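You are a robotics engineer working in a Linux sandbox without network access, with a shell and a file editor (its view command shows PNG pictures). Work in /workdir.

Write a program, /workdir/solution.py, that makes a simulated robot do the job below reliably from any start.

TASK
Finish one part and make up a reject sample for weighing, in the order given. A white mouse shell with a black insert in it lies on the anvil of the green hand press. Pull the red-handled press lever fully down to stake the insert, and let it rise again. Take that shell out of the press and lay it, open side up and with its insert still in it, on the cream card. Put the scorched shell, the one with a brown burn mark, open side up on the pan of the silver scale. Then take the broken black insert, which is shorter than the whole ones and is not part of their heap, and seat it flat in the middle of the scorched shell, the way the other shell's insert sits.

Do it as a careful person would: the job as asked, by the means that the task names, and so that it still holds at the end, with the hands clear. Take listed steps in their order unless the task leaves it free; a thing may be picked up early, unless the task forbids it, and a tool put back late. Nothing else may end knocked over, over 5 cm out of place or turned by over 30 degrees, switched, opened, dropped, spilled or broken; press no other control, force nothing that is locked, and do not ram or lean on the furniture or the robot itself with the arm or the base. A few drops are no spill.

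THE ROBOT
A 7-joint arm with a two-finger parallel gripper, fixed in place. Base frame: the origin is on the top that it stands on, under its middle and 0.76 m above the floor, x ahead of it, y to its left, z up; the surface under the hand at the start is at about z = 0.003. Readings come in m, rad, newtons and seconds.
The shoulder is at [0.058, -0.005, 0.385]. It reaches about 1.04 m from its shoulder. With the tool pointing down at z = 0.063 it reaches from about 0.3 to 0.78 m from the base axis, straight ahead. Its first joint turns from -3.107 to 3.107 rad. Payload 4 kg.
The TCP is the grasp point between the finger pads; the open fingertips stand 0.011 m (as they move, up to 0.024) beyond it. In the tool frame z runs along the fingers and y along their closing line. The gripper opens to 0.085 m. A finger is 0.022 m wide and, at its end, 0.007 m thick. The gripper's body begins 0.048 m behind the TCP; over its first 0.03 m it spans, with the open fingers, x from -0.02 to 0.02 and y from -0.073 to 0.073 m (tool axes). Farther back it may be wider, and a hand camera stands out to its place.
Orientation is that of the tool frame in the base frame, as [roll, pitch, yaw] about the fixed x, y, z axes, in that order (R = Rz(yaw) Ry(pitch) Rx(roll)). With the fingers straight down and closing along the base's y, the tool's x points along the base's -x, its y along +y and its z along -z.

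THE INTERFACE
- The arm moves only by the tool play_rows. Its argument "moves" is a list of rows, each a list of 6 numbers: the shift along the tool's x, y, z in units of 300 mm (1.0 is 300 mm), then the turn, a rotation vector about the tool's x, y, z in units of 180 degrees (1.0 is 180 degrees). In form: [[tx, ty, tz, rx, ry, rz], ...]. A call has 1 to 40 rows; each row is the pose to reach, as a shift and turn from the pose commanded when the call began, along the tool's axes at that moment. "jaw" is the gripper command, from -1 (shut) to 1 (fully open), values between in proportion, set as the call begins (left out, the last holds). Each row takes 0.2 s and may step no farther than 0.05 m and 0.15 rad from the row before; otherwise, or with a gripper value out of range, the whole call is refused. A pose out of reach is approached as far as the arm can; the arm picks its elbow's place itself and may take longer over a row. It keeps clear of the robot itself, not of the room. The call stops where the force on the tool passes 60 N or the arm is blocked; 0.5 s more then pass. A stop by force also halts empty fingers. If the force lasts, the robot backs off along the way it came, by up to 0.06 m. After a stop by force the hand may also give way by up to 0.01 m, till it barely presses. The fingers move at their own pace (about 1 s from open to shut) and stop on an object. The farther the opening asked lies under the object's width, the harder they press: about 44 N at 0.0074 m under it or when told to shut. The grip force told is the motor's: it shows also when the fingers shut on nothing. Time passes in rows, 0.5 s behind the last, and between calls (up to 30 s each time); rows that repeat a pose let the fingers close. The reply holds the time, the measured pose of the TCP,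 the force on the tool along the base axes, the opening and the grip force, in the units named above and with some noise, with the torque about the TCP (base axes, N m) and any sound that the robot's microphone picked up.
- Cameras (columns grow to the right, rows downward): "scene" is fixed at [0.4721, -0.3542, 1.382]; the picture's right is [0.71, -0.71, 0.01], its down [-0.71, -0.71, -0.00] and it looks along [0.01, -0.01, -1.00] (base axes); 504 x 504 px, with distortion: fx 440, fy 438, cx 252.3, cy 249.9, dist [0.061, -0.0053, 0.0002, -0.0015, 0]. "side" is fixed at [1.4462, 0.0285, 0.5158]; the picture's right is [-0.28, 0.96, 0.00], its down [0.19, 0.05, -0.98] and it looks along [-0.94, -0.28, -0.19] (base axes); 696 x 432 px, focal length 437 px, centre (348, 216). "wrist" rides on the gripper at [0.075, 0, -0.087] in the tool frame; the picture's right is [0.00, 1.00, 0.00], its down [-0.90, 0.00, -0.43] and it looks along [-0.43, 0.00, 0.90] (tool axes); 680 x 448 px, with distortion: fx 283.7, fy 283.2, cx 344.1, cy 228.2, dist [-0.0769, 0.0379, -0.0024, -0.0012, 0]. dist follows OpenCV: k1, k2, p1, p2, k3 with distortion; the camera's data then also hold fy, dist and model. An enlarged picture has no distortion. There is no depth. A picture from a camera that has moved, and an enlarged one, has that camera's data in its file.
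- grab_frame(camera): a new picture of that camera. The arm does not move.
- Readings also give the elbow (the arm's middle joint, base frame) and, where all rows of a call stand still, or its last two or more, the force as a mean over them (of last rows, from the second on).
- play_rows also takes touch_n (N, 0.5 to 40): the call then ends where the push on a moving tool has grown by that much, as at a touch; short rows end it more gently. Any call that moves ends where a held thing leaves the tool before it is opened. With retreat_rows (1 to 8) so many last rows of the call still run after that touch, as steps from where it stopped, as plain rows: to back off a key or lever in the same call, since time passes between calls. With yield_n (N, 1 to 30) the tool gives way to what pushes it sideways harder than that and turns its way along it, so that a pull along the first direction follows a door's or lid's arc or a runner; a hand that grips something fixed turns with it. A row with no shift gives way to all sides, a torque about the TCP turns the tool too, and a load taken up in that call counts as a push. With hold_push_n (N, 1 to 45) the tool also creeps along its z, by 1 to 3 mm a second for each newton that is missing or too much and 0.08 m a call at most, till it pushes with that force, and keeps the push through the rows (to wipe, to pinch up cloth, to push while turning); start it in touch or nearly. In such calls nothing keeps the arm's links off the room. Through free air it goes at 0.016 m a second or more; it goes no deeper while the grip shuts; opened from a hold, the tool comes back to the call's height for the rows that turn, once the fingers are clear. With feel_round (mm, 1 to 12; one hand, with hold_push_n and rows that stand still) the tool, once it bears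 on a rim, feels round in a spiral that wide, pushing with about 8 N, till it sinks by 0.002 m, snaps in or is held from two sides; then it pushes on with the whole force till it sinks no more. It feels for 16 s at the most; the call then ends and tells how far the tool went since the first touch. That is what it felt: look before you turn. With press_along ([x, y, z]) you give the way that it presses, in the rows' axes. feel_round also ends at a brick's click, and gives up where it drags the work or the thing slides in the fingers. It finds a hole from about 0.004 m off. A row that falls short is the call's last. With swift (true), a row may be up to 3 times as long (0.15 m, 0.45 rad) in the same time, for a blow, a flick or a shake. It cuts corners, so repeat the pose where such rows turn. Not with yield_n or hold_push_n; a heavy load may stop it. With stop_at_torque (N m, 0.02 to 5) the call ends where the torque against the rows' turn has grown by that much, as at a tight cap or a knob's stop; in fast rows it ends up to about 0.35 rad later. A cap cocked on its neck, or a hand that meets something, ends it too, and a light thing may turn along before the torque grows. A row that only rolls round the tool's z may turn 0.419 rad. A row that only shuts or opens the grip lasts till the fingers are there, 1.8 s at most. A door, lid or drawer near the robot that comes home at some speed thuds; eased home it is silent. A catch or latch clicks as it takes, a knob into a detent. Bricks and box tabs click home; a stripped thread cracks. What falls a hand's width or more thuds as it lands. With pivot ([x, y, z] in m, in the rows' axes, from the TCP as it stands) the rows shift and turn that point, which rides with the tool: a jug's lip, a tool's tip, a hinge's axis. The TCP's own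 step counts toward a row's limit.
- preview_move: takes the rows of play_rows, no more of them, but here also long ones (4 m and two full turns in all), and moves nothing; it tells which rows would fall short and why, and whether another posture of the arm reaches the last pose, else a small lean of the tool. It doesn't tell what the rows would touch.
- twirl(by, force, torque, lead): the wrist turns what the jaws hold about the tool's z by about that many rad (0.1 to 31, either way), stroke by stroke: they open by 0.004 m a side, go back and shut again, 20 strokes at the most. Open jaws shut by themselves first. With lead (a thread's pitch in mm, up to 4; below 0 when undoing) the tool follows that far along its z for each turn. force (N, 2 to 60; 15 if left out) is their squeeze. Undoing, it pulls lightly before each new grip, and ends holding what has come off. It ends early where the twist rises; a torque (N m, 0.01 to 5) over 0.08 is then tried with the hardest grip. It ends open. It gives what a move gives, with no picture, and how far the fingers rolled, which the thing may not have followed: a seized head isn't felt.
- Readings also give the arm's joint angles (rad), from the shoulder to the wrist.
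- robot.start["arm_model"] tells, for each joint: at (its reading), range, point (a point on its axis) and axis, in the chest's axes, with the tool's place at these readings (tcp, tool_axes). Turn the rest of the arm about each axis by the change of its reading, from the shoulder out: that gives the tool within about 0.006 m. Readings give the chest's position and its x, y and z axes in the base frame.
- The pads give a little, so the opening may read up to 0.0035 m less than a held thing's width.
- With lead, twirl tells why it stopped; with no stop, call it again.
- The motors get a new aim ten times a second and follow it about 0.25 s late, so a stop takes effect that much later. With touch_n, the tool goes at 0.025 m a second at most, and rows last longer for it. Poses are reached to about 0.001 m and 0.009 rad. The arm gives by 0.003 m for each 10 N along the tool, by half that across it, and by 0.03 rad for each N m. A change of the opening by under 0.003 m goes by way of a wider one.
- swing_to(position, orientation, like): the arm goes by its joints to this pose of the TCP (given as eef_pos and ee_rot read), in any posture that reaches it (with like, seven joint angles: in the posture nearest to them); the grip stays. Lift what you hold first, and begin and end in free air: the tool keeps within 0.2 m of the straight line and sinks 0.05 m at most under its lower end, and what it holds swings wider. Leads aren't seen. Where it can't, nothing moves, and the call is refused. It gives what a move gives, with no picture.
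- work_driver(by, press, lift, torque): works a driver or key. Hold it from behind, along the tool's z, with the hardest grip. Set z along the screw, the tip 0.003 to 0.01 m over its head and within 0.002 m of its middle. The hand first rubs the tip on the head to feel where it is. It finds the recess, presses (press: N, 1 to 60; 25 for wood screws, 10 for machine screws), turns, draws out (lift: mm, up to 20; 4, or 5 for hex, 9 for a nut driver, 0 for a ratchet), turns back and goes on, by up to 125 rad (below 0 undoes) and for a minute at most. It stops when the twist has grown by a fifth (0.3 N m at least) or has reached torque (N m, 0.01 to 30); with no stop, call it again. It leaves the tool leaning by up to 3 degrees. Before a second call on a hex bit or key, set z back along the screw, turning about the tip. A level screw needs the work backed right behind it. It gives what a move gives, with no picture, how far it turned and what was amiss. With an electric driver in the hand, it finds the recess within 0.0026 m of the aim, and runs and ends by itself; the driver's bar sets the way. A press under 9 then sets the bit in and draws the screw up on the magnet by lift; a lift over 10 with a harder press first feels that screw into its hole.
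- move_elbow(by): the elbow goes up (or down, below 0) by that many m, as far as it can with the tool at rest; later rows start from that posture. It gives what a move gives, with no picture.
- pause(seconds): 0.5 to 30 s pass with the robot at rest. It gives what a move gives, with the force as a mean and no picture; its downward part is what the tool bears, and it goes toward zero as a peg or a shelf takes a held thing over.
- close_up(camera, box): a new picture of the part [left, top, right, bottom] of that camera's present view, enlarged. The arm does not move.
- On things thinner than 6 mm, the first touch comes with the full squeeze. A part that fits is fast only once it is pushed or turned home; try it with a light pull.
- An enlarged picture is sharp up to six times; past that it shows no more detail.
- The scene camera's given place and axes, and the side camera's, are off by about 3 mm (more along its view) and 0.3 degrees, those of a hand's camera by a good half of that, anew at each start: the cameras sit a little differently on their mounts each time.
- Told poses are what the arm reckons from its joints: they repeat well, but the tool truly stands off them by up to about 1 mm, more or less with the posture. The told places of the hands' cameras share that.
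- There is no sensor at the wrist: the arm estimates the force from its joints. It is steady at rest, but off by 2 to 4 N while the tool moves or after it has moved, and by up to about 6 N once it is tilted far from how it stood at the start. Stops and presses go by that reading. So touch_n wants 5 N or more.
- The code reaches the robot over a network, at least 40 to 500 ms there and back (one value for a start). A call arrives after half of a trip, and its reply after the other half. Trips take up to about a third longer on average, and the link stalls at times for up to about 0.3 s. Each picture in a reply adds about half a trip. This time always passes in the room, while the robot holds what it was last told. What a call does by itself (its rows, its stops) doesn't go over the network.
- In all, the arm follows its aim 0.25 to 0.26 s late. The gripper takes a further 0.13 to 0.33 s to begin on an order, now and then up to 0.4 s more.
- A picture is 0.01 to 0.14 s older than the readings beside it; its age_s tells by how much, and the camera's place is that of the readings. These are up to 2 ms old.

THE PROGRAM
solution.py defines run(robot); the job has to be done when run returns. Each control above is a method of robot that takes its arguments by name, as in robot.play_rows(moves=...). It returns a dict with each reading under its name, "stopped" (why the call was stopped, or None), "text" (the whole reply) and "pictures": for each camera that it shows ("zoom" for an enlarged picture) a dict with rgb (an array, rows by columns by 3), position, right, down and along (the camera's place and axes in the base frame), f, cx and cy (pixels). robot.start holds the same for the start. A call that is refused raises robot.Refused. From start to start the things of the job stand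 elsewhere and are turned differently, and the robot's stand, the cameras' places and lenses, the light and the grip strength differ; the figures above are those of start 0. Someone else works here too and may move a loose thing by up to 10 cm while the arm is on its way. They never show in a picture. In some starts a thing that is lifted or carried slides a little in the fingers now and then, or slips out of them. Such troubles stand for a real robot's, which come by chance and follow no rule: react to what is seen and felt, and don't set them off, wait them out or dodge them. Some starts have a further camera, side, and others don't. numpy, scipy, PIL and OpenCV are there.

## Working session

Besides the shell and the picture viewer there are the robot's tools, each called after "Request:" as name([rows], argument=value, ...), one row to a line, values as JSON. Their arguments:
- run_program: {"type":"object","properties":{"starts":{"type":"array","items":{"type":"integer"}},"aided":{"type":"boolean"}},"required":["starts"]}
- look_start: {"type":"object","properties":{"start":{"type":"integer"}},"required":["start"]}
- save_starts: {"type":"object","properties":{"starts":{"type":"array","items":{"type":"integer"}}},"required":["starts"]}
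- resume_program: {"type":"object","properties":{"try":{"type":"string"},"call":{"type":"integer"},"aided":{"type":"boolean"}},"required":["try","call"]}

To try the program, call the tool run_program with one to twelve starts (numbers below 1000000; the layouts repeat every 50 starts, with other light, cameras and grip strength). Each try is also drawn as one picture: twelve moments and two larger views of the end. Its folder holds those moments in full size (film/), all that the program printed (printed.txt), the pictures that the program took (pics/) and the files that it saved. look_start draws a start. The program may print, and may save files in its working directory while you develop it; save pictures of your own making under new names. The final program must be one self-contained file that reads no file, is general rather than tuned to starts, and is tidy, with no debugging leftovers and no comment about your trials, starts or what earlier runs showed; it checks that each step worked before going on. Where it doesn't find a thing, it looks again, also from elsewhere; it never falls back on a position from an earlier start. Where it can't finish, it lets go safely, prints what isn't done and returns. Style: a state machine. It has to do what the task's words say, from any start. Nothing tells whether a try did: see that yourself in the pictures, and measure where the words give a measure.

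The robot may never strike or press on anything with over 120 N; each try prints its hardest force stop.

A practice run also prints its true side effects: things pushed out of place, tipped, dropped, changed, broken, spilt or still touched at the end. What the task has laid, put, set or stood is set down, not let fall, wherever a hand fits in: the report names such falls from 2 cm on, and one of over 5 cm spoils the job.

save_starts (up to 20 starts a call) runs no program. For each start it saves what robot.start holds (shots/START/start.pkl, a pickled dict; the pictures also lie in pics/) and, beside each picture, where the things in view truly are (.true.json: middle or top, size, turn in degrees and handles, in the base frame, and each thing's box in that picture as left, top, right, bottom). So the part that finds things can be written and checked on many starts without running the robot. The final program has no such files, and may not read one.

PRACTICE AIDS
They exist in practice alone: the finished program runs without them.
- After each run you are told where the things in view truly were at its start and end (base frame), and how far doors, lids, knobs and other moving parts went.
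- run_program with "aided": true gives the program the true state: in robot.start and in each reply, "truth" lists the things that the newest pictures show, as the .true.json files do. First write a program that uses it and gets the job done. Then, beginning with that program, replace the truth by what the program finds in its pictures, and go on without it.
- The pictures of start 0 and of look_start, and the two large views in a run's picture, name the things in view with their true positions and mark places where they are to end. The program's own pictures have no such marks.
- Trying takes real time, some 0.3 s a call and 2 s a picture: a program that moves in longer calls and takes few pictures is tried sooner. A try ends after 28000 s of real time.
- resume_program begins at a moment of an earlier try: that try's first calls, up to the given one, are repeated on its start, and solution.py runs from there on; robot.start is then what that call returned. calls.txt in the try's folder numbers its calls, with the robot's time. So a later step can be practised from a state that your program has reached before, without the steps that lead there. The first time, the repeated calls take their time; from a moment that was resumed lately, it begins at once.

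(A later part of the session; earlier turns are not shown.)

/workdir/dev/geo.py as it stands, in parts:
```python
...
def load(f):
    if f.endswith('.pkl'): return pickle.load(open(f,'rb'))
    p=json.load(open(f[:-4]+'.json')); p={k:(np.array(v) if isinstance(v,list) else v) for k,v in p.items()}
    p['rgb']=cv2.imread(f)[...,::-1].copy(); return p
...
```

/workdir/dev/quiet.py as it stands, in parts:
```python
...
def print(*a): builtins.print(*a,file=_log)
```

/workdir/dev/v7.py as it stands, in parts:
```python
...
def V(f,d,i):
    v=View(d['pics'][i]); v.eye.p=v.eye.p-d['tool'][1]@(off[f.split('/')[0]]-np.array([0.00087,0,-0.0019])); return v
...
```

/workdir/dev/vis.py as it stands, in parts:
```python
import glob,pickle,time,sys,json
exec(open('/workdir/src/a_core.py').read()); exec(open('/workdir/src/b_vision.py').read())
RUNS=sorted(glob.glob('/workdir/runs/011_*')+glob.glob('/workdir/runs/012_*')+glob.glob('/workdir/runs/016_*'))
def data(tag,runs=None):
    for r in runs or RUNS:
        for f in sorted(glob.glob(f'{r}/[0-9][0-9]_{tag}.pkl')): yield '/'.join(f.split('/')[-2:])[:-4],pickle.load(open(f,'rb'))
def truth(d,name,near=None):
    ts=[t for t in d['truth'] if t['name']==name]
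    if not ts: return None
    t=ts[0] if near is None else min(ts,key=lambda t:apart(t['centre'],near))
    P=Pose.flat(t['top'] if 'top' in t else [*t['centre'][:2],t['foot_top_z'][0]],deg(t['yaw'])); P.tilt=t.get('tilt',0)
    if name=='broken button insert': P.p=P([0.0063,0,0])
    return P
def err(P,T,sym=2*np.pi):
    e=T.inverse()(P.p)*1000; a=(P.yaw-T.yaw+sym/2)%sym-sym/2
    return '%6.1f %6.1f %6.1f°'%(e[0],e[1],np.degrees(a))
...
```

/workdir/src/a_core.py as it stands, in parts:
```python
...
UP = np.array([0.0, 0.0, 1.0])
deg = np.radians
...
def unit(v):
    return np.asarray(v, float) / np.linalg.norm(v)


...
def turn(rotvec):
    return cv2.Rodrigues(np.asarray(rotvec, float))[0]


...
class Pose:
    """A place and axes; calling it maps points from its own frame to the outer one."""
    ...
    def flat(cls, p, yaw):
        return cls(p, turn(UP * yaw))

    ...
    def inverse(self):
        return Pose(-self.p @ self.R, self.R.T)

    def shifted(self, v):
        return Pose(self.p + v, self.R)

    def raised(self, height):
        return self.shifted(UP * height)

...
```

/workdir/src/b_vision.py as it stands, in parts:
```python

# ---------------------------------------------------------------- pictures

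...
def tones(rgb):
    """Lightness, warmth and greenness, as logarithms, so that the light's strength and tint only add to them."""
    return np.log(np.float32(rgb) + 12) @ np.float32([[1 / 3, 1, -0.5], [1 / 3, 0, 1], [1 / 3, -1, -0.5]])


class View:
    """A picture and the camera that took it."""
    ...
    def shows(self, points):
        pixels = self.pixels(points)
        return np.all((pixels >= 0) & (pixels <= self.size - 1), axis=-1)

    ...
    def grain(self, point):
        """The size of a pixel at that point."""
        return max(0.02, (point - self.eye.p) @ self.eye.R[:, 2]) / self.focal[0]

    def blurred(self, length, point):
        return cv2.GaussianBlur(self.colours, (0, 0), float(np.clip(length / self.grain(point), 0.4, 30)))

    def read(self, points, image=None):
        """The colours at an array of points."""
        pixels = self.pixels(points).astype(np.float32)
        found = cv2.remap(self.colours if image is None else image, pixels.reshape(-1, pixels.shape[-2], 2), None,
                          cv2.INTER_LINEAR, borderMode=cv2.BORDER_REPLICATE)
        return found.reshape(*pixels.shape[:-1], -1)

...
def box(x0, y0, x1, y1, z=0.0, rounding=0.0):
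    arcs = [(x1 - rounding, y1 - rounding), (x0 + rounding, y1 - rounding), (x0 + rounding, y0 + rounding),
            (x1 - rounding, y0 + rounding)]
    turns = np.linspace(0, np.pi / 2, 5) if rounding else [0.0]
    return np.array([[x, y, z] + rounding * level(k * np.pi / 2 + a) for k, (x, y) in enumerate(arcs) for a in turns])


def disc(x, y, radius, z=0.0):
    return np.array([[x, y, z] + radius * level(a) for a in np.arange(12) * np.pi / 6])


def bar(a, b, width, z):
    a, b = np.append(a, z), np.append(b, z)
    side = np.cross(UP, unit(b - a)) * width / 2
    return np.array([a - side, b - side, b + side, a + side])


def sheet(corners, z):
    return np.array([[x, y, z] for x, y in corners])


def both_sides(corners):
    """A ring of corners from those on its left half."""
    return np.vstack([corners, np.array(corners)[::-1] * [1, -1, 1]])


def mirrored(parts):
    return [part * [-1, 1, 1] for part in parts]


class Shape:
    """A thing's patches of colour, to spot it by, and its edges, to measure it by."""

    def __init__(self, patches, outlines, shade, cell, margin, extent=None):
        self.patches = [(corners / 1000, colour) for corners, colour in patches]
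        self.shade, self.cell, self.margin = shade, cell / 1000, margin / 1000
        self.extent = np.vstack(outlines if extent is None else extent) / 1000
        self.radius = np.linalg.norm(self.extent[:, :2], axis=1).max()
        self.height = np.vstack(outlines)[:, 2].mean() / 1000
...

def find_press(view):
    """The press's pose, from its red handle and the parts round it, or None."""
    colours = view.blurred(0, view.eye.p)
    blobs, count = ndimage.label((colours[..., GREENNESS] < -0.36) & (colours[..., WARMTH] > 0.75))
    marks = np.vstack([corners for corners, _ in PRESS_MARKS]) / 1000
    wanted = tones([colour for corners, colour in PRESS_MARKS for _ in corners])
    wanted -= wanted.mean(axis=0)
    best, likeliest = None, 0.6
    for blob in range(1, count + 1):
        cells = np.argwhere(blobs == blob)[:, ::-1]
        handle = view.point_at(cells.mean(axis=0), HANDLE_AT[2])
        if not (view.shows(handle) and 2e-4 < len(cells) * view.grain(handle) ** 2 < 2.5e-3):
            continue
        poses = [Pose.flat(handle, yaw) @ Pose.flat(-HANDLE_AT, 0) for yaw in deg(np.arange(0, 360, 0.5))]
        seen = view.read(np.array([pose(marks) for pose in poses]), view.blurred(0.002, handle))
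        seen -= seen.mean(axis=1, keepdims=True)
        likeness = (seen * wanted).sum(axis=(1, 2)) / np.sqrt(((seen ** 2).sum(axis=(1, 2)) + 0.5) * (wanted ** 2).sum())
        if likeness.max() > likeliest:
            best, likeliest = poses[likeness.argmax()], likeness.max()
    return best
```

View /tmp/a.png

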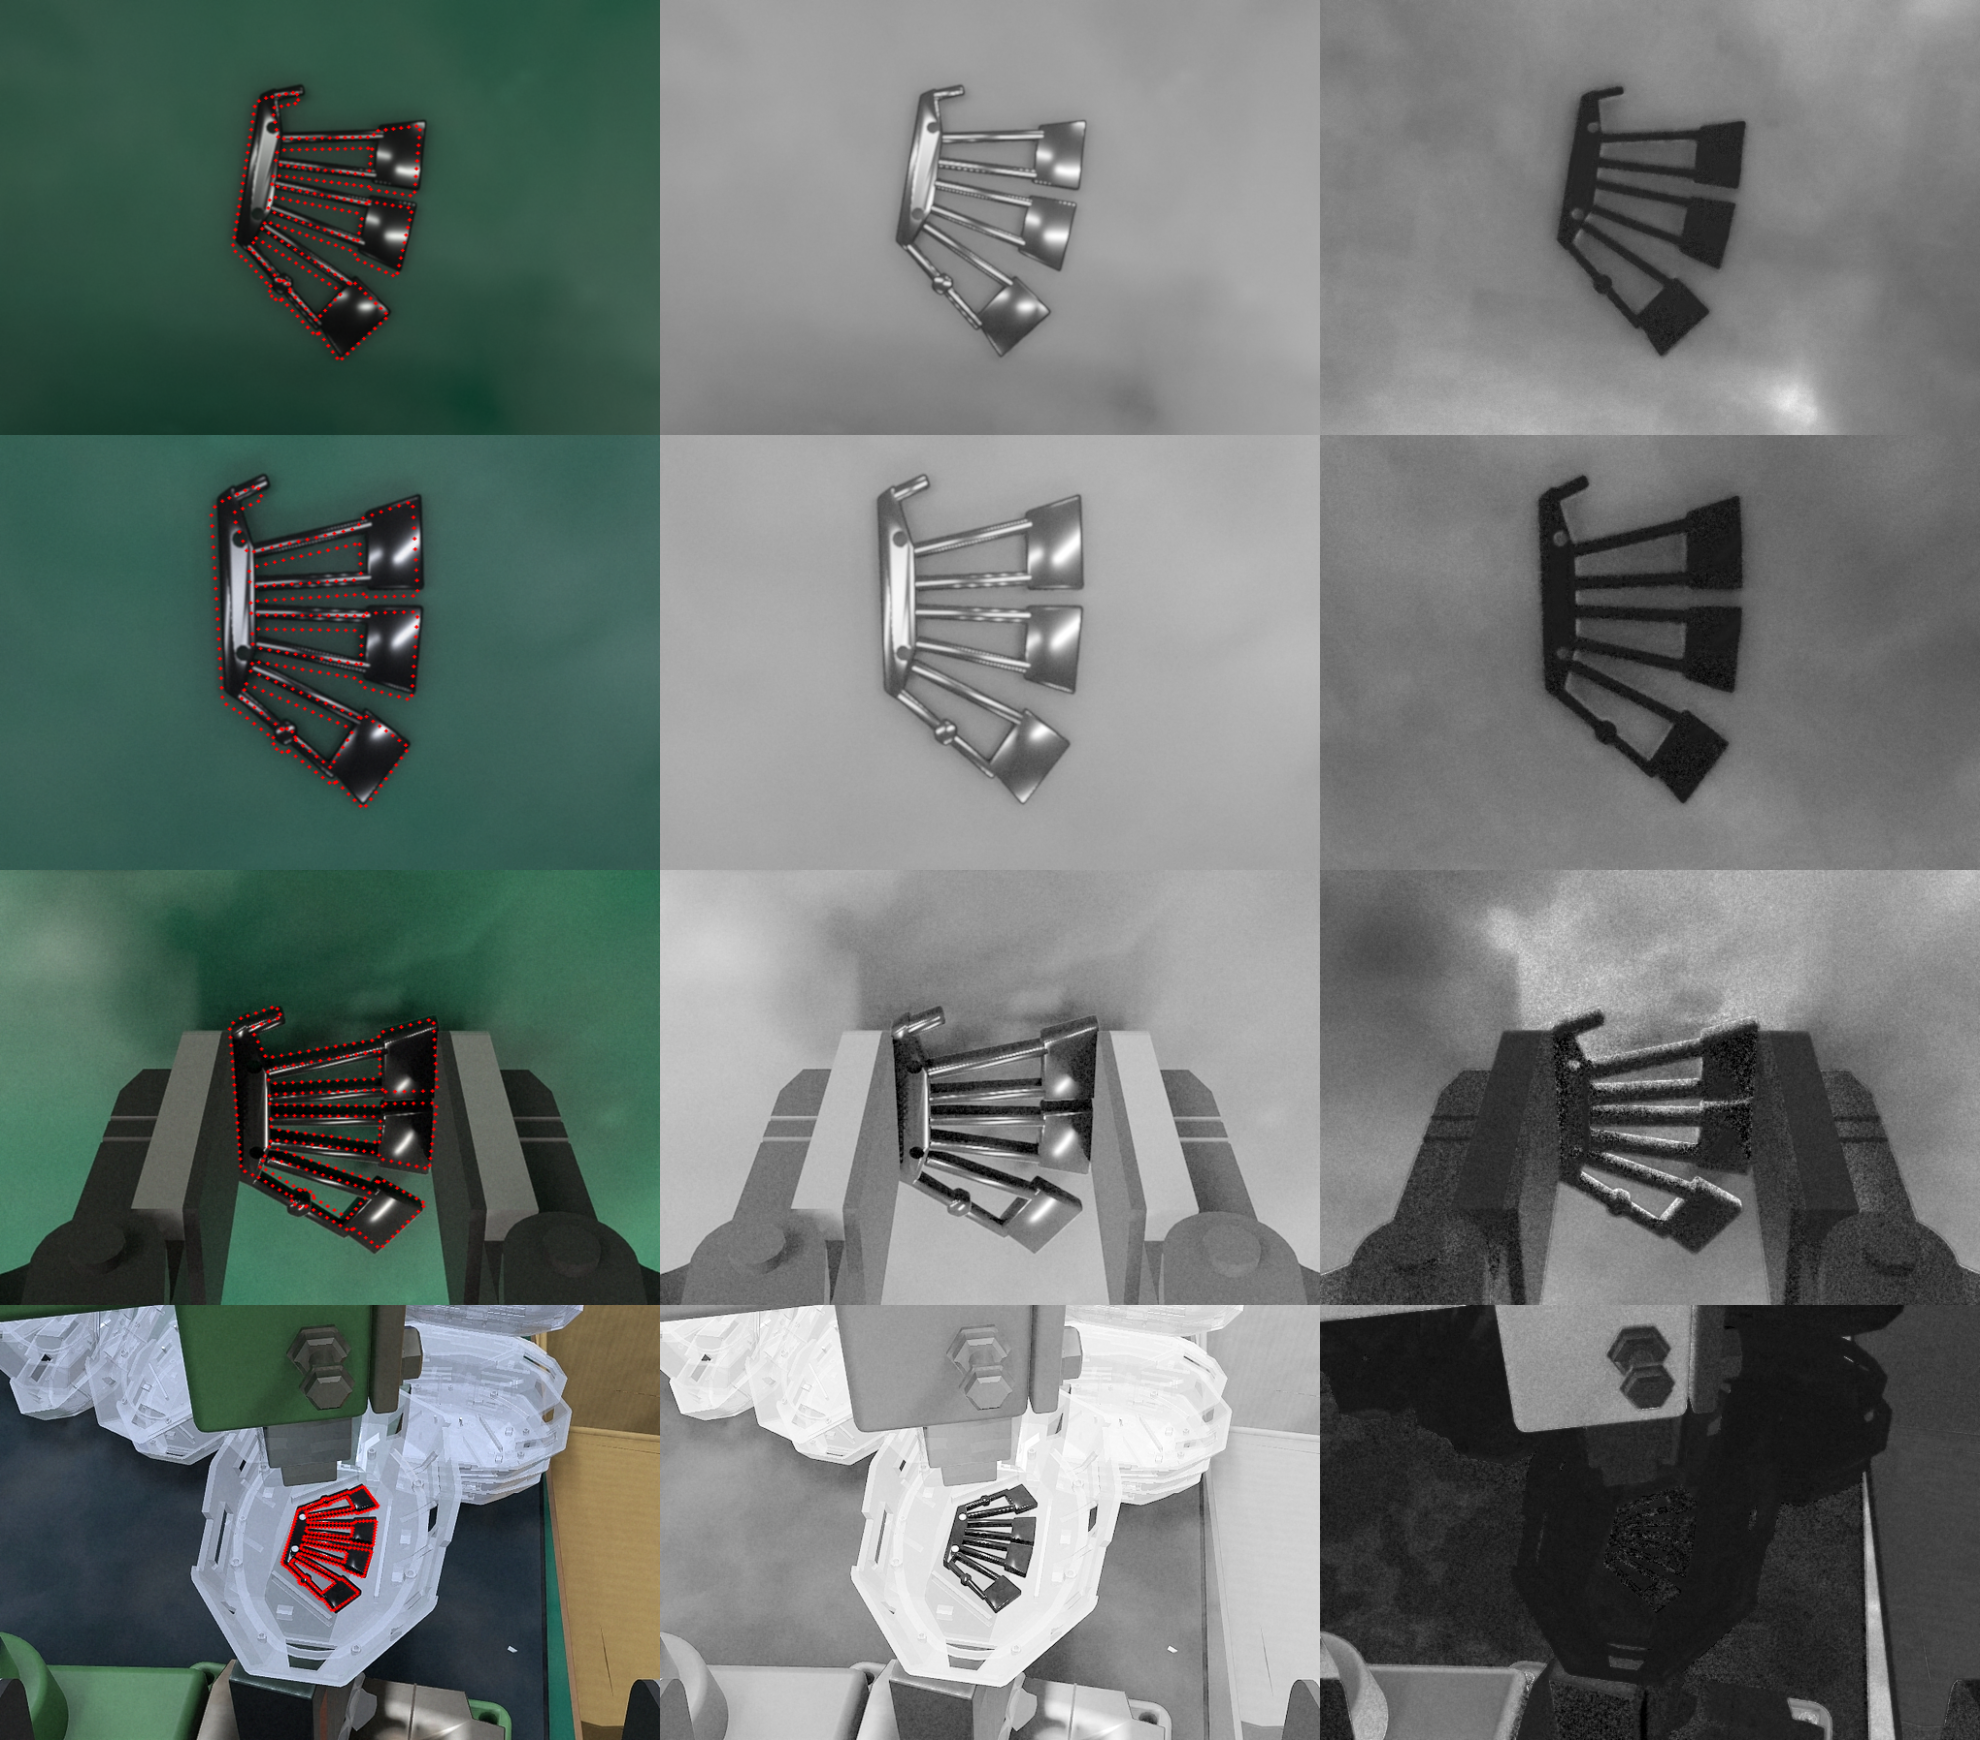

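```bash
cd /workdir; python - <<'E'
s=open('src/b_vision.py').read()
a=s.index('class Shape:'); b=s.index('def find_press')
new='''class Look:
    """How a thing stands out from its ground: the ground's colour, the weight of each tone, and the tones' step inward."""

    def __init__(self, ground, weights=(1, 1, 1), inward=None):
        self.ground, self.weights = ground, np.float32(weights)
        self.inward = None if inward is None else np.float32(inward)


class Shape:
    """A thing's patches of colour, to spot it by, and its outlines, to measure it by."""

    def __init__(self, patches, outlines, look, cell, margin, extent=None, depths=None):
        self.patches = [(corners / 1000, colour) for corners, colour in patches]
        self.look, self.cell, self.margin = look, cell / 1000, margin / 1000
        self.extent = np.vstack(outlines if extent is None else extent) / 1000
        self.radius = np.linalg.norm(self.extent[:, :2], axis=1).max()
        edges, rings = [], [np.float32(corners[:, :2]) for corners in outlines]
        for corners, ring, depth in zip(outlines, rings, depths or itertools.repeat(0)):
            outward = np.sign(cv2.contourArea(ring, oriented=True))
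            for a, b in zip(corners, np.roll(corners, -1, axis=0)):
                normal = outward * unit(np.cross(b - a, UP))
                for point in np.linspace(a, b, 2 * int(np.ceil(np.linalg.norm(b - a) / cell)) + 1)[1::2]:
                    beside = tuple((point + 0.4 * normal)[:2].tolist())
                    if all(cv2.pointPolygonTest(other, beside, False) < 0 for other in rings):
                        edges.append([point / 1000, normal, UP * depth / 1000])
        self.points, self.normals, self.depths = np.swapaxes(edges, 0, 1)
        self.height = (self.points - self.depths / 2)[:, 2].mean()

    def silhouette(self, eye):
        """The edge points as seen from a place in the shape's frame: the near walls end at their foot."""
        near = ((eye - self.points) * self.normals).sum(axis=1) > 0
        return self.points - self.depths * near[:, None]

    def stamp(self, yaw):
        """The thing drawn from above at that turn, and the part of the drawing that counts."""
        count, fine = int(np.ceil((self.radius + self.margin) / self.cell)), 4

        def cells(corners):
            return np.int32(np.round((corners @ turn(UP * yaw)[:2].T / self.cell + count + 0.5) * fine - 0.5))

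        side = 2 * count + 1
        drawing = np.full((side * fine, side * fine, 3), self.look.ground, np.float32)
        for corners, colour in self.patches:
            cv2.fillPoly(drawing, [cells(corners)], colour)
        mask, hull = np.zeros(drawing.shape[:2], np.float32), cv2.convexHull(cells(self.extent))
        cv2.polylines(cv2.fillPoly(mask, [hull], 1), [hull], True, 1, int(2 * fine * self.margin / self.cell))
        drawing, mask = (cv2.resize(a, (side, side), interpolation=cv2.INTER_AREA) for a in (tones(drawing), mask))
        return cv2.GaussianBlur(drawing, (0, 0), 0.5) * self.look.weights, mask / mask.sum()


GREEN, DARK, PALE, BLACK = (45, 105, 80), (35, 42, 48), (200, 203, 208), (22, 22, 24)
BRIGHTER = Look(DARK, inward=(1, 0, 0))

RIM = both_sides([(63, 13, 22), (43, 34, 26), (6.5, 39.5, 28), (-37, 35, 26), (-63, 13, 23)])
BURN = [(both_sides([(63, 13, 0), (43, 34, 0), (14, 38.5, 0)]), (180, 130, 65)),
        (both_sides([(63, 13, 0), (43, 34, 0), (38, 34, 0)]), (60, 35, 20))]
SCORCHED = [Shape([(RIM, PALE)] + BURN, [RIM], Look(ground), cell=3, margin=8) for ground in (GREEN, PALE, DARK)]
SHELL = SCORCHED[0]
FLOOR = 0.002
PINS = np.array([[0.007, 0.0109, 0.007], [-0.007, 0.0109, 0.007]])

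# The insert's frame is the shell's when it is seated, raised to the shell's floor.
def insert_parts(ZR=3.2, ZP=3.5, DR=2.4, DP=3):
    SPINE = [(sheet([(-12, 13.8), (12, 13.8), (13.3, 11.7), (6.5, 9.1), (-6.5, 9.1), (-13.3, 11.7)], 4), 4)]
    INNER_KEY = [(sheet([(1, -6.2), (10.4, -5.9), (12.4, -13.1), (1, -13.9)], ZP), DP), (bar((1.7, 10), (2.3, -7), 1.8, ZR), DR),
                 (bar((5.7, 10), (8.7, -7), 1.8, ZR), DR)]
    OUTER_KEY = [(sheet([(-27.3, -6.1), (-18.8, -12.8), (-14.1, -6.2), (-22, -0.9)], ZP), DP), (bar((-8.6, 10.5), (-15.6, -5.8), 1.8, ZR), DR),
                 (bar((-12.4, 11.3), (-23.1, -2.2), 1.8, ZR), DR), (disc(-17.4, 5.2, 1.7, ZR), DR)]
    SOUND_PART = SPINE + INNER_KEY + mirrored(INNER_KEY) + OUTER_KEY
    return SOUND_PART + [(bar((12.3, 11.5), (13.9, 7.2), 1.8, ZR), DR)], SOUND_PART + mirrored(OUTER_KEY)
BROKEN_PARTS, WHOLE_PARTS = insert_parts()
# Its gloss mirrors the lamps, and its walls mirror the table: on green only its colourless top is plain.
ON_GREEN = Look(GREEN, weights=(0.1, 0.5, 1.5), inward=(-0.1, 0.5, -1.5))
ON_PALE = Look(PALE, weights=(1, 0.3, 0.3), inward=(-1, 0, 0))


def insert_shape(parts, look):
    return Shape([(corners, BLACK) for corners, _ in parts], [corners for corners, _ in parts], look, cell=1.3, margin=4,
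                 extent=[corners for corners, _ in WHOLE_PARTS], depths=[depth * (look is not ON_GREEN) for _, depth in parts])


WHOLE, BROKEN, OVERTURNED = ({look: insert_shape(parts, look) for look in (ON_GREEN, ON_PALE)}
                             for parts in (WHOLE_PARTS, BROKEN_PARTS, mirrored(BROKEN_PARTS)))

CARD_FACE = box(-63.5, -38, 63.5, 38)
CARD = Shape([(CARD_FACE, (235, 235, 225))], [CARD_FACE], BRIGHTER, cell=4, margin=10)
CARD_TOP = 0.004

SCALE_FACE = box(-84, -127, 84, 92, rounding=18)
SCALE = Shape([(SCALE_FACE, PALE), (box(-30, -116, 30, -92), (130, 160, 140)), (disc(56, -103, 9), (55, 55, 55))],
              [SCALE_FACE], BRIGHTER, cell=5, margin=10)
PAN_TOP = 0.021

# The pale strips on the sides of the wide open fingers; their frame is given in the tool's.
STRIPS_AT = Pose([0.011, 0, 0], np.array([[0, 0, 1], [0, -1, 0], [1, 0, 0]]))
STRIP_FACES = [box(-25.5, 44.4, 9, 49.7), box(-25.5, -49.7, 9, -44.4)]
STRIPS = Shape([(face, PALE) for face in STRIP_FACES], STRIP_FACES, BRIGHTER, cell=1.3, margin=2)

# The press's frame lies on the table under the lever's pivot, x along the pivot and y toward the column.
PIVOT = np.array([0.0, 0.0, 0.275])
LEVER_LENGTH, LEVER_LEAN = 0.205, deg(16.3)
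HANDLE_AT = PIVOT + LEVER_LENGTH * np.array([0, -np.sin(LEVER_LEAN), np.cos(LEVER_LEAN)])
HANDLE_FACE = box(-33, -11, 33, 11, rounding=8)
HANDLE = Shape([(HANDLE_FACE, (180, 40, 38))], [HANDLE_FACE], Look(PALE, (0.2, 1, 1), (0, 0.5, -0.5)), cell=2, margin=8)
PRESS_GREEN = (90, 140, 85)
PRESS_MARKS = [(disc(-80, 102.5, 14, 400), PALE), (box(-114, -23, -63, -12, 360, 5), PALE),
               (disc(-80, 102.5, 24, 400), PRESS_GREEN), (box(-92, 22, -62, 55, 320, 10), PRESS_GREEN),
               (np.linspace((0, -12, 316), (0, -43, 422), 8), BLACK)]
ON_ANVIL = Pose.flat([-0.077, -0.035, 0.115], deg(-18.3))


# ---------------------------------------------------------------- finding and measuring

SLIDING, SHIFTING, FREE = np.array([1, 1, 0, 0, 0, 1]), np.array([1, 1, 1, 0, 0, 0]), np.ones(6)
ALL_ROUND = np.arange(48) * np.pi / 24


def spot(view, shape, near, reach, turns=ALL_ROUND, count=1):
    """The poses in the plane of near, and within reach of it, at which the picture looks most like the shape.

    Returns them as (likeness, pose), the best first.
    """
    lift = near.R[:, 2] * shape.height
    plan, points = view.plan(near.shifted(lift), reach + shape.radius + shape.margin, shape.cell)
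    plan = (plan - plan.mean(axis=(0, 1))) * shape.look.weights
    layers, power, likeness = cv2.split(plan), (plan ** 2).sum(axis=2), []
    for yaw in turns:
        drawing, mask = shape.stamp(yaw)
        drawing -= np.tensordot(mask, drawing)
        sums = [cv2.matchTemplate(layer, mask, cv2.TM_CCORR) for layer in layers]
        scatter = cv2.matchTemplate(power, mask, cv2.TM_CCORR) - sum(s * s for s in sums)
        shared = cv2.matchTemplate(plan, drawing * mask[..., None], cv2.TM_CCORR)
        likeness.append(shared / np.sqrt((np.maximum(scatter, 0) + 0.01) * np.tensordot(mask, drawing ** 2).sum()))
    likeness, edge = np.array(likeness), len(mask) // 2
    points = points[edge:-edge, edge:-edge]
    best = np.where(view.shows(points), likeness.max(axis=0), 0)
    peaks = sorted(map(tuple, np.argwhere(best == ndimage.maximum_filter(best, edge))), key=lambda cell: -best[cell])
    return [(float(best[i, j]), Pose(points[i, j] - lift, near.R @ turn(UP * turns[likeness[:, i, j].argmax()])))
            for i, j in peaks[:count]]


def contrast(view, image, look, points, normals, width):
    """How plainly an edge shows at each of the points, from -1 to 1."""
    step = view.read(points - normals * width, image) - view.read(points + normals * width, image)
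    step = np.sqrt(step ** 2 @ np.float32([1, 0.3, 0.3])) if look.inward is None else step @ look.inward
    return step / (np.abs(step) + 0.2) * view.shows(points)


def fit(views, shape, pose, slack, freedom=SLIDING):
    """Moves the shape from a pose that is off by about slack till its edges lie on those in the views.

    Returns the pose and the share of the edges that show there.
    """
    chance = np.random.default_rng(0)
    finest = max(shape.cell / 5, *(view.grain(pose.p) for view in views))
    for width in np.geomspace(max(slack, finest), finest, 5):
        images = [view.blurred(0.7 * width, pose.p) for view in views]
        for stride in (1.0, 0.8, 0.6, 0.4, 0.25, 0.15):
            steps = chance.normal(size=(60, 6)) * freedom * width * stride
            steps[0] = 0
            steps[:, 3:] *= 1.5 / shape.radius
            shown = []
            for view, image in zip(views, images):
                arms = shape.silhouette(pose.inverse()(view.eye.p)) @ pose.R.T
                points = pose.p + arms + steps[:, None, :3] + np.cross(steps[:, None, 3:], arms)
                shown.append(contrast(view, image, shape.look, points, shape.normals @ pose.R.T, width))
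            shown = np.hstack(shown)
            best = shown.mean(axis=1).argmax()
            pose = Pose(pose.p + steps[best, :3], turn(steps[best, 3:]) @ pose.R)
    fit.last = shown[best].mean()
    return pose, float((shown[best] > 0.2).mean())


'''
s=s[:a]+new+s[b:]
s=s.replace("return [part * [-1, 1, 1] for part in parts]","return [(corners * [-1, 1, 1], depth) for corners, depth in parts]")
open('src/b_vision.py','w').write(s)
E
cat > dev/v9.py <<'E'
exec(open('dev/v7.py').read().split("if __name__")[0])
cases=[]
for tag,i in (('released',1),('anvil',1),('pinsabove',3),('pins',2)):
  for f,d in list(data(tag))[7 if tag!='pinsabove' else 0:][:6]:
    v=V(f,d,i)
    if tag=='anvil': T=truth(d,'mouse shell',(0.55,-0.6)).raised(FLOOR)
    else: T=truth(d,'broken button insert')
    if T is None or getattr(T,'tilt',0)>2: continue
    k=int(tag=='anvil'); S=insert_shape(insert_parts()[k],ON_PALE)
    r=spot(v,S,T,0.006,turns=deg(np.arange(-8,9,4)))[0]; P,s=fit([v],S,r[1],0.001); print(f,round(r[0],2),err(P,T),round(s,2),round(fit.last,2))
    if s>0.6: cases.append((v,P,k))
def score(par):
    Ss=[insert_shape(p,ON_PALE) for p in insert_parts(*par)]; o=[]
    for v,P,k in cases: fit([v],Ss[k],P,0.0004); o.append(fit.last)
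    return np.mean(o)
par=np.array([3.2,3.5,2.4,3]); b=score(par); print(b)
for it in range(2):
    for dv in ([.5,0,0,0],[0,.5,0,0],[0,0,.5,0],[0,0,0,.5],[.25,0,.5,0],[0,.25,0,.5]):
        for sg in (1,-1):
            p=par+sg*np.array(dv); o=score(p)
            if o>b: par,b=p,o; break
    print(par,b)
E
time python dev/v9.py
```

```text
016_start10/38_released 0.75   -0.6   -0.4   -0.1° 0.88 0.59
016_start12/32_released 0.66    2.1   -0.6    0.6° 0.85 0.6
016_start14/32_released 0.78   -0.4    0.1    0.9° 0.9 0.58
016_start15/32_released 0.72   -1.2    0.5   -0.2° 0.81 0.47
016_start10/06_anvil 0.79    1.1    1.1   -1.2° 0.88 0.64
016_start12/06_anvil 0.8    2.0    0.7   -0.8° 0.85 0.59
016_start13/06_anvil 0.79   -1.3    0.5   -1.2° 0.86 0.57
016_start14/06_anvil 0.82    0.9    0.0   -1.1° 0.87 0.56
016_start15/06_anvil 0.84    1.5   -0.2   -1.2° 0.87 0.54
016_start16/06_anvil 0.81    3.0    0.5   -1.4° 0.87 0.52
016_start10/35_pinsabove 0.75   -1.7   -0.2    1.0° 0.8 0.5
016_start12/29_pinsabove 0.61    0.7   -1.4    1.5° 0.73 0.41
016_start14/29_pinsabove 0.75   -2.1    0.2    0.1° 0.89 0.58
016_start10/36_pins 0.79   -1.7    0.4    0.9° 0.85 0.59
016_start12/30_pins 0.73    1.0   -0.6    1.5° 0.82 0.57
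016_start14/30_pins 0.8    0.0    0.1    0.5° 0.88 0.6
0.55690265
[3.7  2.75 1.9  2.  ] 0.65296423
[3.2 2.5 1.9 1.5] 0.65621465
real	1m2.189s
user	1m0.599s
sys	0m0.354s
```

```bash
cd /workdir; python - <<'E'
s=open('src/b_vision.py').read()
a=s.index('def insert_parts'); b=s.index('# Its gloss mirrors')
s=s[:a]+'''# Each part is an outline on its top, and its thickness.
SPINE = [(sheet([(-12, 13.8), (12, 13.8), (13.3, 11.7), (6.5, 9.1), (-6.5, 9.1), (-13.3, 11.7)], 4), 4)]
INNER_KEY = [(sheet([(1, -6.2), (10.4, -5.9), (12.4, -13.1), (1, -13.9)], 2.6), 1.6), rod((1.7, 10), (2.3, -7)),
             rod((5.7, 10), (8.7, -7))]
OUTER_KEY = [(sheet([(-27.3, -6.1), (-18.8, -12.8), (-14.1, -6.2), (-22, -0.9)], 2.6), 1.6), rod((-8.6, 10.5), (-15.6, -5.8)),
             rod((-12.4, 11.3), (-23.1, -2.2)), (disc(-17.4, 5.2, 1.7, 3.2), 2)]
COMMON_PARTS = SPINE + INNER_KEY + mirrored(INNER_KEY) + OUTER_KEY
WHOLE_PARTS = COMMON_PARTS + mirrored(OUTER_KEY)
BROKEN_PARTS = COMMON_PARTS + [rod((12.3, 11.5), (13.9, 7.2))]
'''+s[b:]
a=s.index('def bar('); b=s.index('def sheet(')
s=s[:a]+'''def rod(a, b):
    a, b = np.append(a, 3.2), np.append(b, 3.2)
    side = np.cross(UP, unit(b - a)) * 0.9
    return np.array([a - side, b - side, b + side, a + side]), 2


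'''+s[b:]
open('src/b_vision.py','w').write(s)
E
cat > dev/v10.py <<'E'
exec(open('dev/v7.py').read().split("if __name__")[0])
import os
for f,d in list(data('*',['/workdir/runs/016_start12']))[20:]:
    if 'scene' in f: continue
    p=d['pics'][0]; T=Pose(*d['tool']).inverse(); print(f,(T(p['position'])*1000).round(1),(T(d['pics'][-1]['position'])*1000).round(1),np.degrees(T.R@p['right']).round(2))
for r in RUNS:
    fs=sorted(glob.glob(r+'/[0-9]*.pkl')); o=''
    for g in fs:
        tag=g[:-4].split('/')[-1][3:]
        if tag not in('insabove','straddle','inhand','pinsabove','pins','seating'): continue
        d=pickle.load(open(g,'rb')); f='/'.join(g.split('/')[-2:]); T=truth(d,'broken button insert')
        if T is None or T.tilt>20: continue
        v=V(f,d,-1); tool=Pose(*d['tool']); look=ON_GREEN if tag in('insabove','straddle','inhand') else ON_PALE
        if tag=='insabove': o+='\n   '; T.p[2]=0
        if tag=='straddle': z0=tool.p[2]; st=tool
        if tag in('insabove','straddle'): N=Pose.flat([*T.p[:2],0],T.yaw)
        else: N=Pose.flat(tool.p-UP*z0,tool.yaw)
        lk,P=spot(v,BROKEN[look],N,0.006,turns=deg(np.arange(-8,9,4)))[0]; P,s=fit([v],BROKEN[look],P,0.001)
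        if tag=='insabove': P0=P; o+='%.2f/%.2f'%(lk,s); continue
        if tag=='straddle': o+=' vert '+err(P0,Pose.flat(tool.p,tool.yaw))
        o+=' |%s %.2f '%(tag[:5],lk)+(err(P,Pose.flat(tool.p,tool.yaw)) if lk>0.5 else '')
    print(r[-11:],o)
E
python dev/v10.py
```

```text
016_start12/20_carry_table [ 74.9   0.7 -87.9] [ 74.9   0.7 -87.9] [ 1.60e-01  5.73e+01 -5.00e-02]
016_start12/21_carry_table [ 74.6   0.2 -87.7] [ 74.6   0.2 -87.7] [1.900e-01 5.729e+01 5.000e-02]
016_start12/23_onpan [ 74.3  -0.1 -87.8] [ 74.1  -0.  -87.8] [ 0.12 57.3   0.08]
016_start12/24_insert [ 75.1  -0.7 -87.8] [ 75.2  -0.4 -87.9] [ 1.000e-01  5.729e+01 -3.000e-02]
016_start12/25_insabove [ 74.4   1.  -87.3] [ 74.4   1.  -87.3] [ 0.12 57.29  0.11]
016_start12/26_preinsert [ 74.6   0.5 -87.6] [ 74.6   0.5 -87.5] [1.200e-01 5.729e+01 3.000e-02]
016_start12/27_straddle [ 74.7   0.3 -87.5] [ 74.7   0.3 -87.5] [1.10e-01 5.73e+01 2.00e-02]
016_start12/28_inhand [ 74.6   0.5 -87.2] [ 74.5   0.5 -87. ] [1.00e-01 5.73e+01 2.00e-02]
016_start12/29_pinsabove [ 77.1  -0.  -87.7] [ 77.    0.2 -88.2] [1.500e-01 5.729e+01 2.000e-02]
016_start12/30_pins [ 75.6   0.3 -87.6] [ 75.8   0.1 -87.6] [1.400e-01 5.729e+01 3.000e-02]
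016_start12/31_seating [ 75.9   0.1 -87.5] [ 75.8   0.1 -87.5] [1.30e-01 5.73e+01 4.00e-02]
016_start12/32_released [ 75.9   0.2 -87.6] [ 75.9   0.2 -87.6] [1.40e-01 5.73e+01 2.00e-02]
016_start12/33_seatedabove [ 75.8  -0.  -87.5] [ 75.9   0.  -87.6] [ 0.13 57.3   0.06]
016_start12/34_seated [ 74.7  -0.6 -87.7] [ 74.8  -0.8 -88. ] [ 1.30e-01  5.73e+01 -2.00e-02]Traceback (most recent call last):
  File "/workdir/dev/v10.py", line 17, in <module>
    else: N=Pose.flat(tool.p-UP*z0,tool.yaw)
                                ^^
NameError: name 'z0' is not defined
```

```bash
cd /workdir; cat > dev/v10.py <<'E'
exec(open('dev/v7.py').read().split("if __name__")[0])
for r in RUNS[1:]:
    s=pickle.load(open('shots/%s/start.pkl'%r.split('start')[1],'rb')); mount=Pose(s['eef_pos'],Rotation.from_euler('xyz',s['ee_rot']).as_matrix()).inverse()@View(s['pictures']['wrist']).eye
    fs=sorted(glob.glob(r+'/[0-9]*.pkl')); o=str((mount.p*1000).round(1))
    for g in fs:
        tag=g[:-4].split('/')[-1][3:]
        if tag not in('insabove','straddle','inhand','pinsabove','pins','seating'): continue
        d=pickle.load(open(g,'rb')); f='/'.join(g.split('/')[-2:]); T=truth(d,'broken button insert')
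        if T is None or T.tilt>20 or '016' not in r: continue
        v=V(f,d,-1); tool=View(d['pics'][-1]).eye@mount.inverse(); look=ON_GREEN if tag in('insabove','straddle','inhand') else ON_PALE
        if tag=='insabove': o+='\n   '; T.p[2]=0
        if tag=='straddle': z0=tool.p[2]; st=tool
        if tag in('insabove','straddle'): N=Pose.flat([*T.p[:2],0],T.yaw)
        else: N=Pose.flat(tool.p-UP*z0,tool.yaw)
        lk,P=spot(v,BROKEN[look],N,0.006,turns=deg(np.arange(-8,9,4)))[0]; P,s=fit([v],BROKEN[look],P,0.001)
        if tag=='insabove': P0=P; o+='%.2f/%.2f'%(lk,s); continue
        if tag=='straddle': o+=' vert '+err(P0,Pose.flat(tool.p,tool.yaw)).replace('  ',' ')+' z0 %.1f'%(z0*1000)
        o+=' |%s %.2f '%(tag[:5],lk)+(err(P,Pose.flat(tool.p,tool.yaw)).replace('  ',' ') if lk>0.5 else '')
    if '016' in r: print(r[-11:],o)
E
python dev/v10.py; grep -h probe runs/016_start{6,8,9,10,12,14,15,17,18}/log.txt
```

```text
016_start10 [ 74.2   0.3 -87.9]
   0.79/1.00 vert  -0.5  -0.5  -0.3° z0 23.6 |strad 0.82  -0.6  -0.7  -0.3° |inhan 0.71   1.8  -1.2  0.1°
   0.78/1.00 vert  -0.2  -1.2  -0.9° z0 23.9 |strad 0.81  -0.2  -1.1  -0.9° |inhan 0.68  -0.7  -1.2  -0.5° |pinsa 0.75  -1.0  -1.1  -0.1° |pins 0.80  -1.0  -1.1  -0.1° |seati 0.72  -1.0  -1.1  0.3°
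016_start12 [ 75.5   0.6 -87.4]
   0.82/1.00 vert   1.2  -0.8  0.2° z0 23.9 |strad 0.81   1.9  -1.1  -0.1° |inhan 0.69   1.5  -1.2  0.0° |pinsa 0.62   1.1  -0.9  1.3° |pins 0.73   1.2  -0.8  0.7° |seati 0.66   1.2  -0.8  0.9°
016_start13 [ 75.6   0.6 -87.7]
   0.82/0.99 vert   1.3  -2.3  -0.4° z0 23.1 |strad 0.82   2.0  -2.4  -0.5° |inhan 0.70   2.8  -1.5  -0.3°
   0.79/1.00 vert   0.1  -2.1  -0.6° z0 22.8 |strad 0.86   1.3  -2.4  -0.6° |inhan 0.69   3.0  -1.6  0.8°
016_start14 [ 74.7  -0.9 -87.7]
   0.85/1.00 vert   0.7  1.8  -0.2° z0 23.1 |strad 0.76   0.1  1.7  -0.2° |inhan 0.66   0.9  1.1  -0.0° |pinsa 0.77   0.8  1.1  0.1° |pins 0.78   0.8  1.0  -0.1° |seati 0.74   0.8  1.2  0.2°
016_start15 [ 73.7   0.  -87.5]
   0.74/1.00 vert  -1.0  -0.4  -0.5° z0 24.0 |strad 0.80  -1.5  -0.1  -0.6° |inhan 0.68  -1.5  -0.9  0.5° |pinsa 0.72  -1.6  -0.3  1.8° |pins 0.75  -1.6  -0.6  1.4° |seati 0.71  -1.6  -0.5  1.6°
016_start16 [ 74.9   1.  -87.5]
   0.79/1.00 vert   1.8  -1.5  -0.3° z0 22.9 |strad 0.71   1.8  -1.4  -0.3° |inhan 0.67   2.2  -1.9  -0.0°
016_start17 [ 74.6   0.6 -87.6]
   0.77/1.00 vert  -1.0  -3.1  -0.7° z0 24.1 |strad 0.78  -0.9  -3.1  -0.8° |inhan 0.67  -1.2  -2.0  -0.3° |pinsa 0.71  -1.4  -1.5  1.3° |pins 0.77  -1.3  -1.6  0.8° |seati 0.69  -1.3  -1.6  1.0°
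016_start18 [ 75.2  -0.7 -87.7]
   0.76/1.00 vert  -0.0  3.1  -0.2° z0 23.4 |strad 0.00  |inhan 0.35  |pinsa 0.33  |pins 0.23  |seati 0.03 
/016_start5 [ 74.3  -0.8 -87.6]
   0.82/1.00 vert  -1.3  2.2  -0.0° z0 24.2 |strad 0.00  |inhan 0.39  |pinsa 0.47  |pins 0.19  |seati -0.04 
/016_start6 [ 74.8  -1.1 -87.7]
   0.77/1.00 vert  -0.5  1.9  -0.2° z0 23.1 |strad 0.77  -0.3  2.7  -0.1° |inhan 0.67  -0.4  1.7  -0.1° |pinsa 0.63  -0.7  2.0  -0.6° |pins 0.80  -0.7  1.9  0.0° |seati 0.74  -0.5  1.8  -0.1°
/016_start8 [ 74.5   0.6 -87.5]
   0.79/1.00 vert  -0.7  -3.0  -0.3° z0 23.2 |strad 0.00  |inhan 0.31  |pinsa 0.49  |pins 0.20  |seati -0.01 
/016_start9 [ 75.7  -1.  -87.8]
   0.81/1.00 vert   0.8  2.1  -0.2° z0 23.1 |strad 0.88   1.2  2.1  -0.2° |inhan 0.69   1.4  1.8  -0.5°
   0.71/0.99 vert   0.3  1.9  -0.2° z0 23.8 |strad 0.00  |inhan 0.38  |pinsa 0.47  |pins 0.21  |seati 0.04 
probe 0 0 [ 0.3 -0.1 28. ] 4.7
probe 0 0 [ 0.9  0.2 26.6] 2.2
probe 0 0 [-0.4  0.4 25.9] 2.0
probe 0 0 [ 0.   0.1 30.3] 6.5
probe 1 0 [ 0.8  0.6 30.2] 6.4
probe -1 0 [-0.9  0.3 28.7] 4.9
probe 0 0 [-0.6  0.1 28.7] 4.7
probe 0 0 [ 0.1 -0.2 30.9] 7.2
probe 1 0 [ 0.9  0.1 31.1] 7.4
probe -1 0 [-0.7  0.6 28.6] 4.9
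probe 0 0 [-0.3  0.2 30. ] 6.6
probe 1 0 [ 0.8  0.7 29.8] 6.4
probe -1 0 [-1.1 -0.  29.6] 6.2
probe 0 1 [-0.2  1.8 29.1] 5.7
probe 0 0 [-0.4  0.2 29.3] 5.1
probe 0 0 [ 0.4  0.2 25.2] 1.3
```

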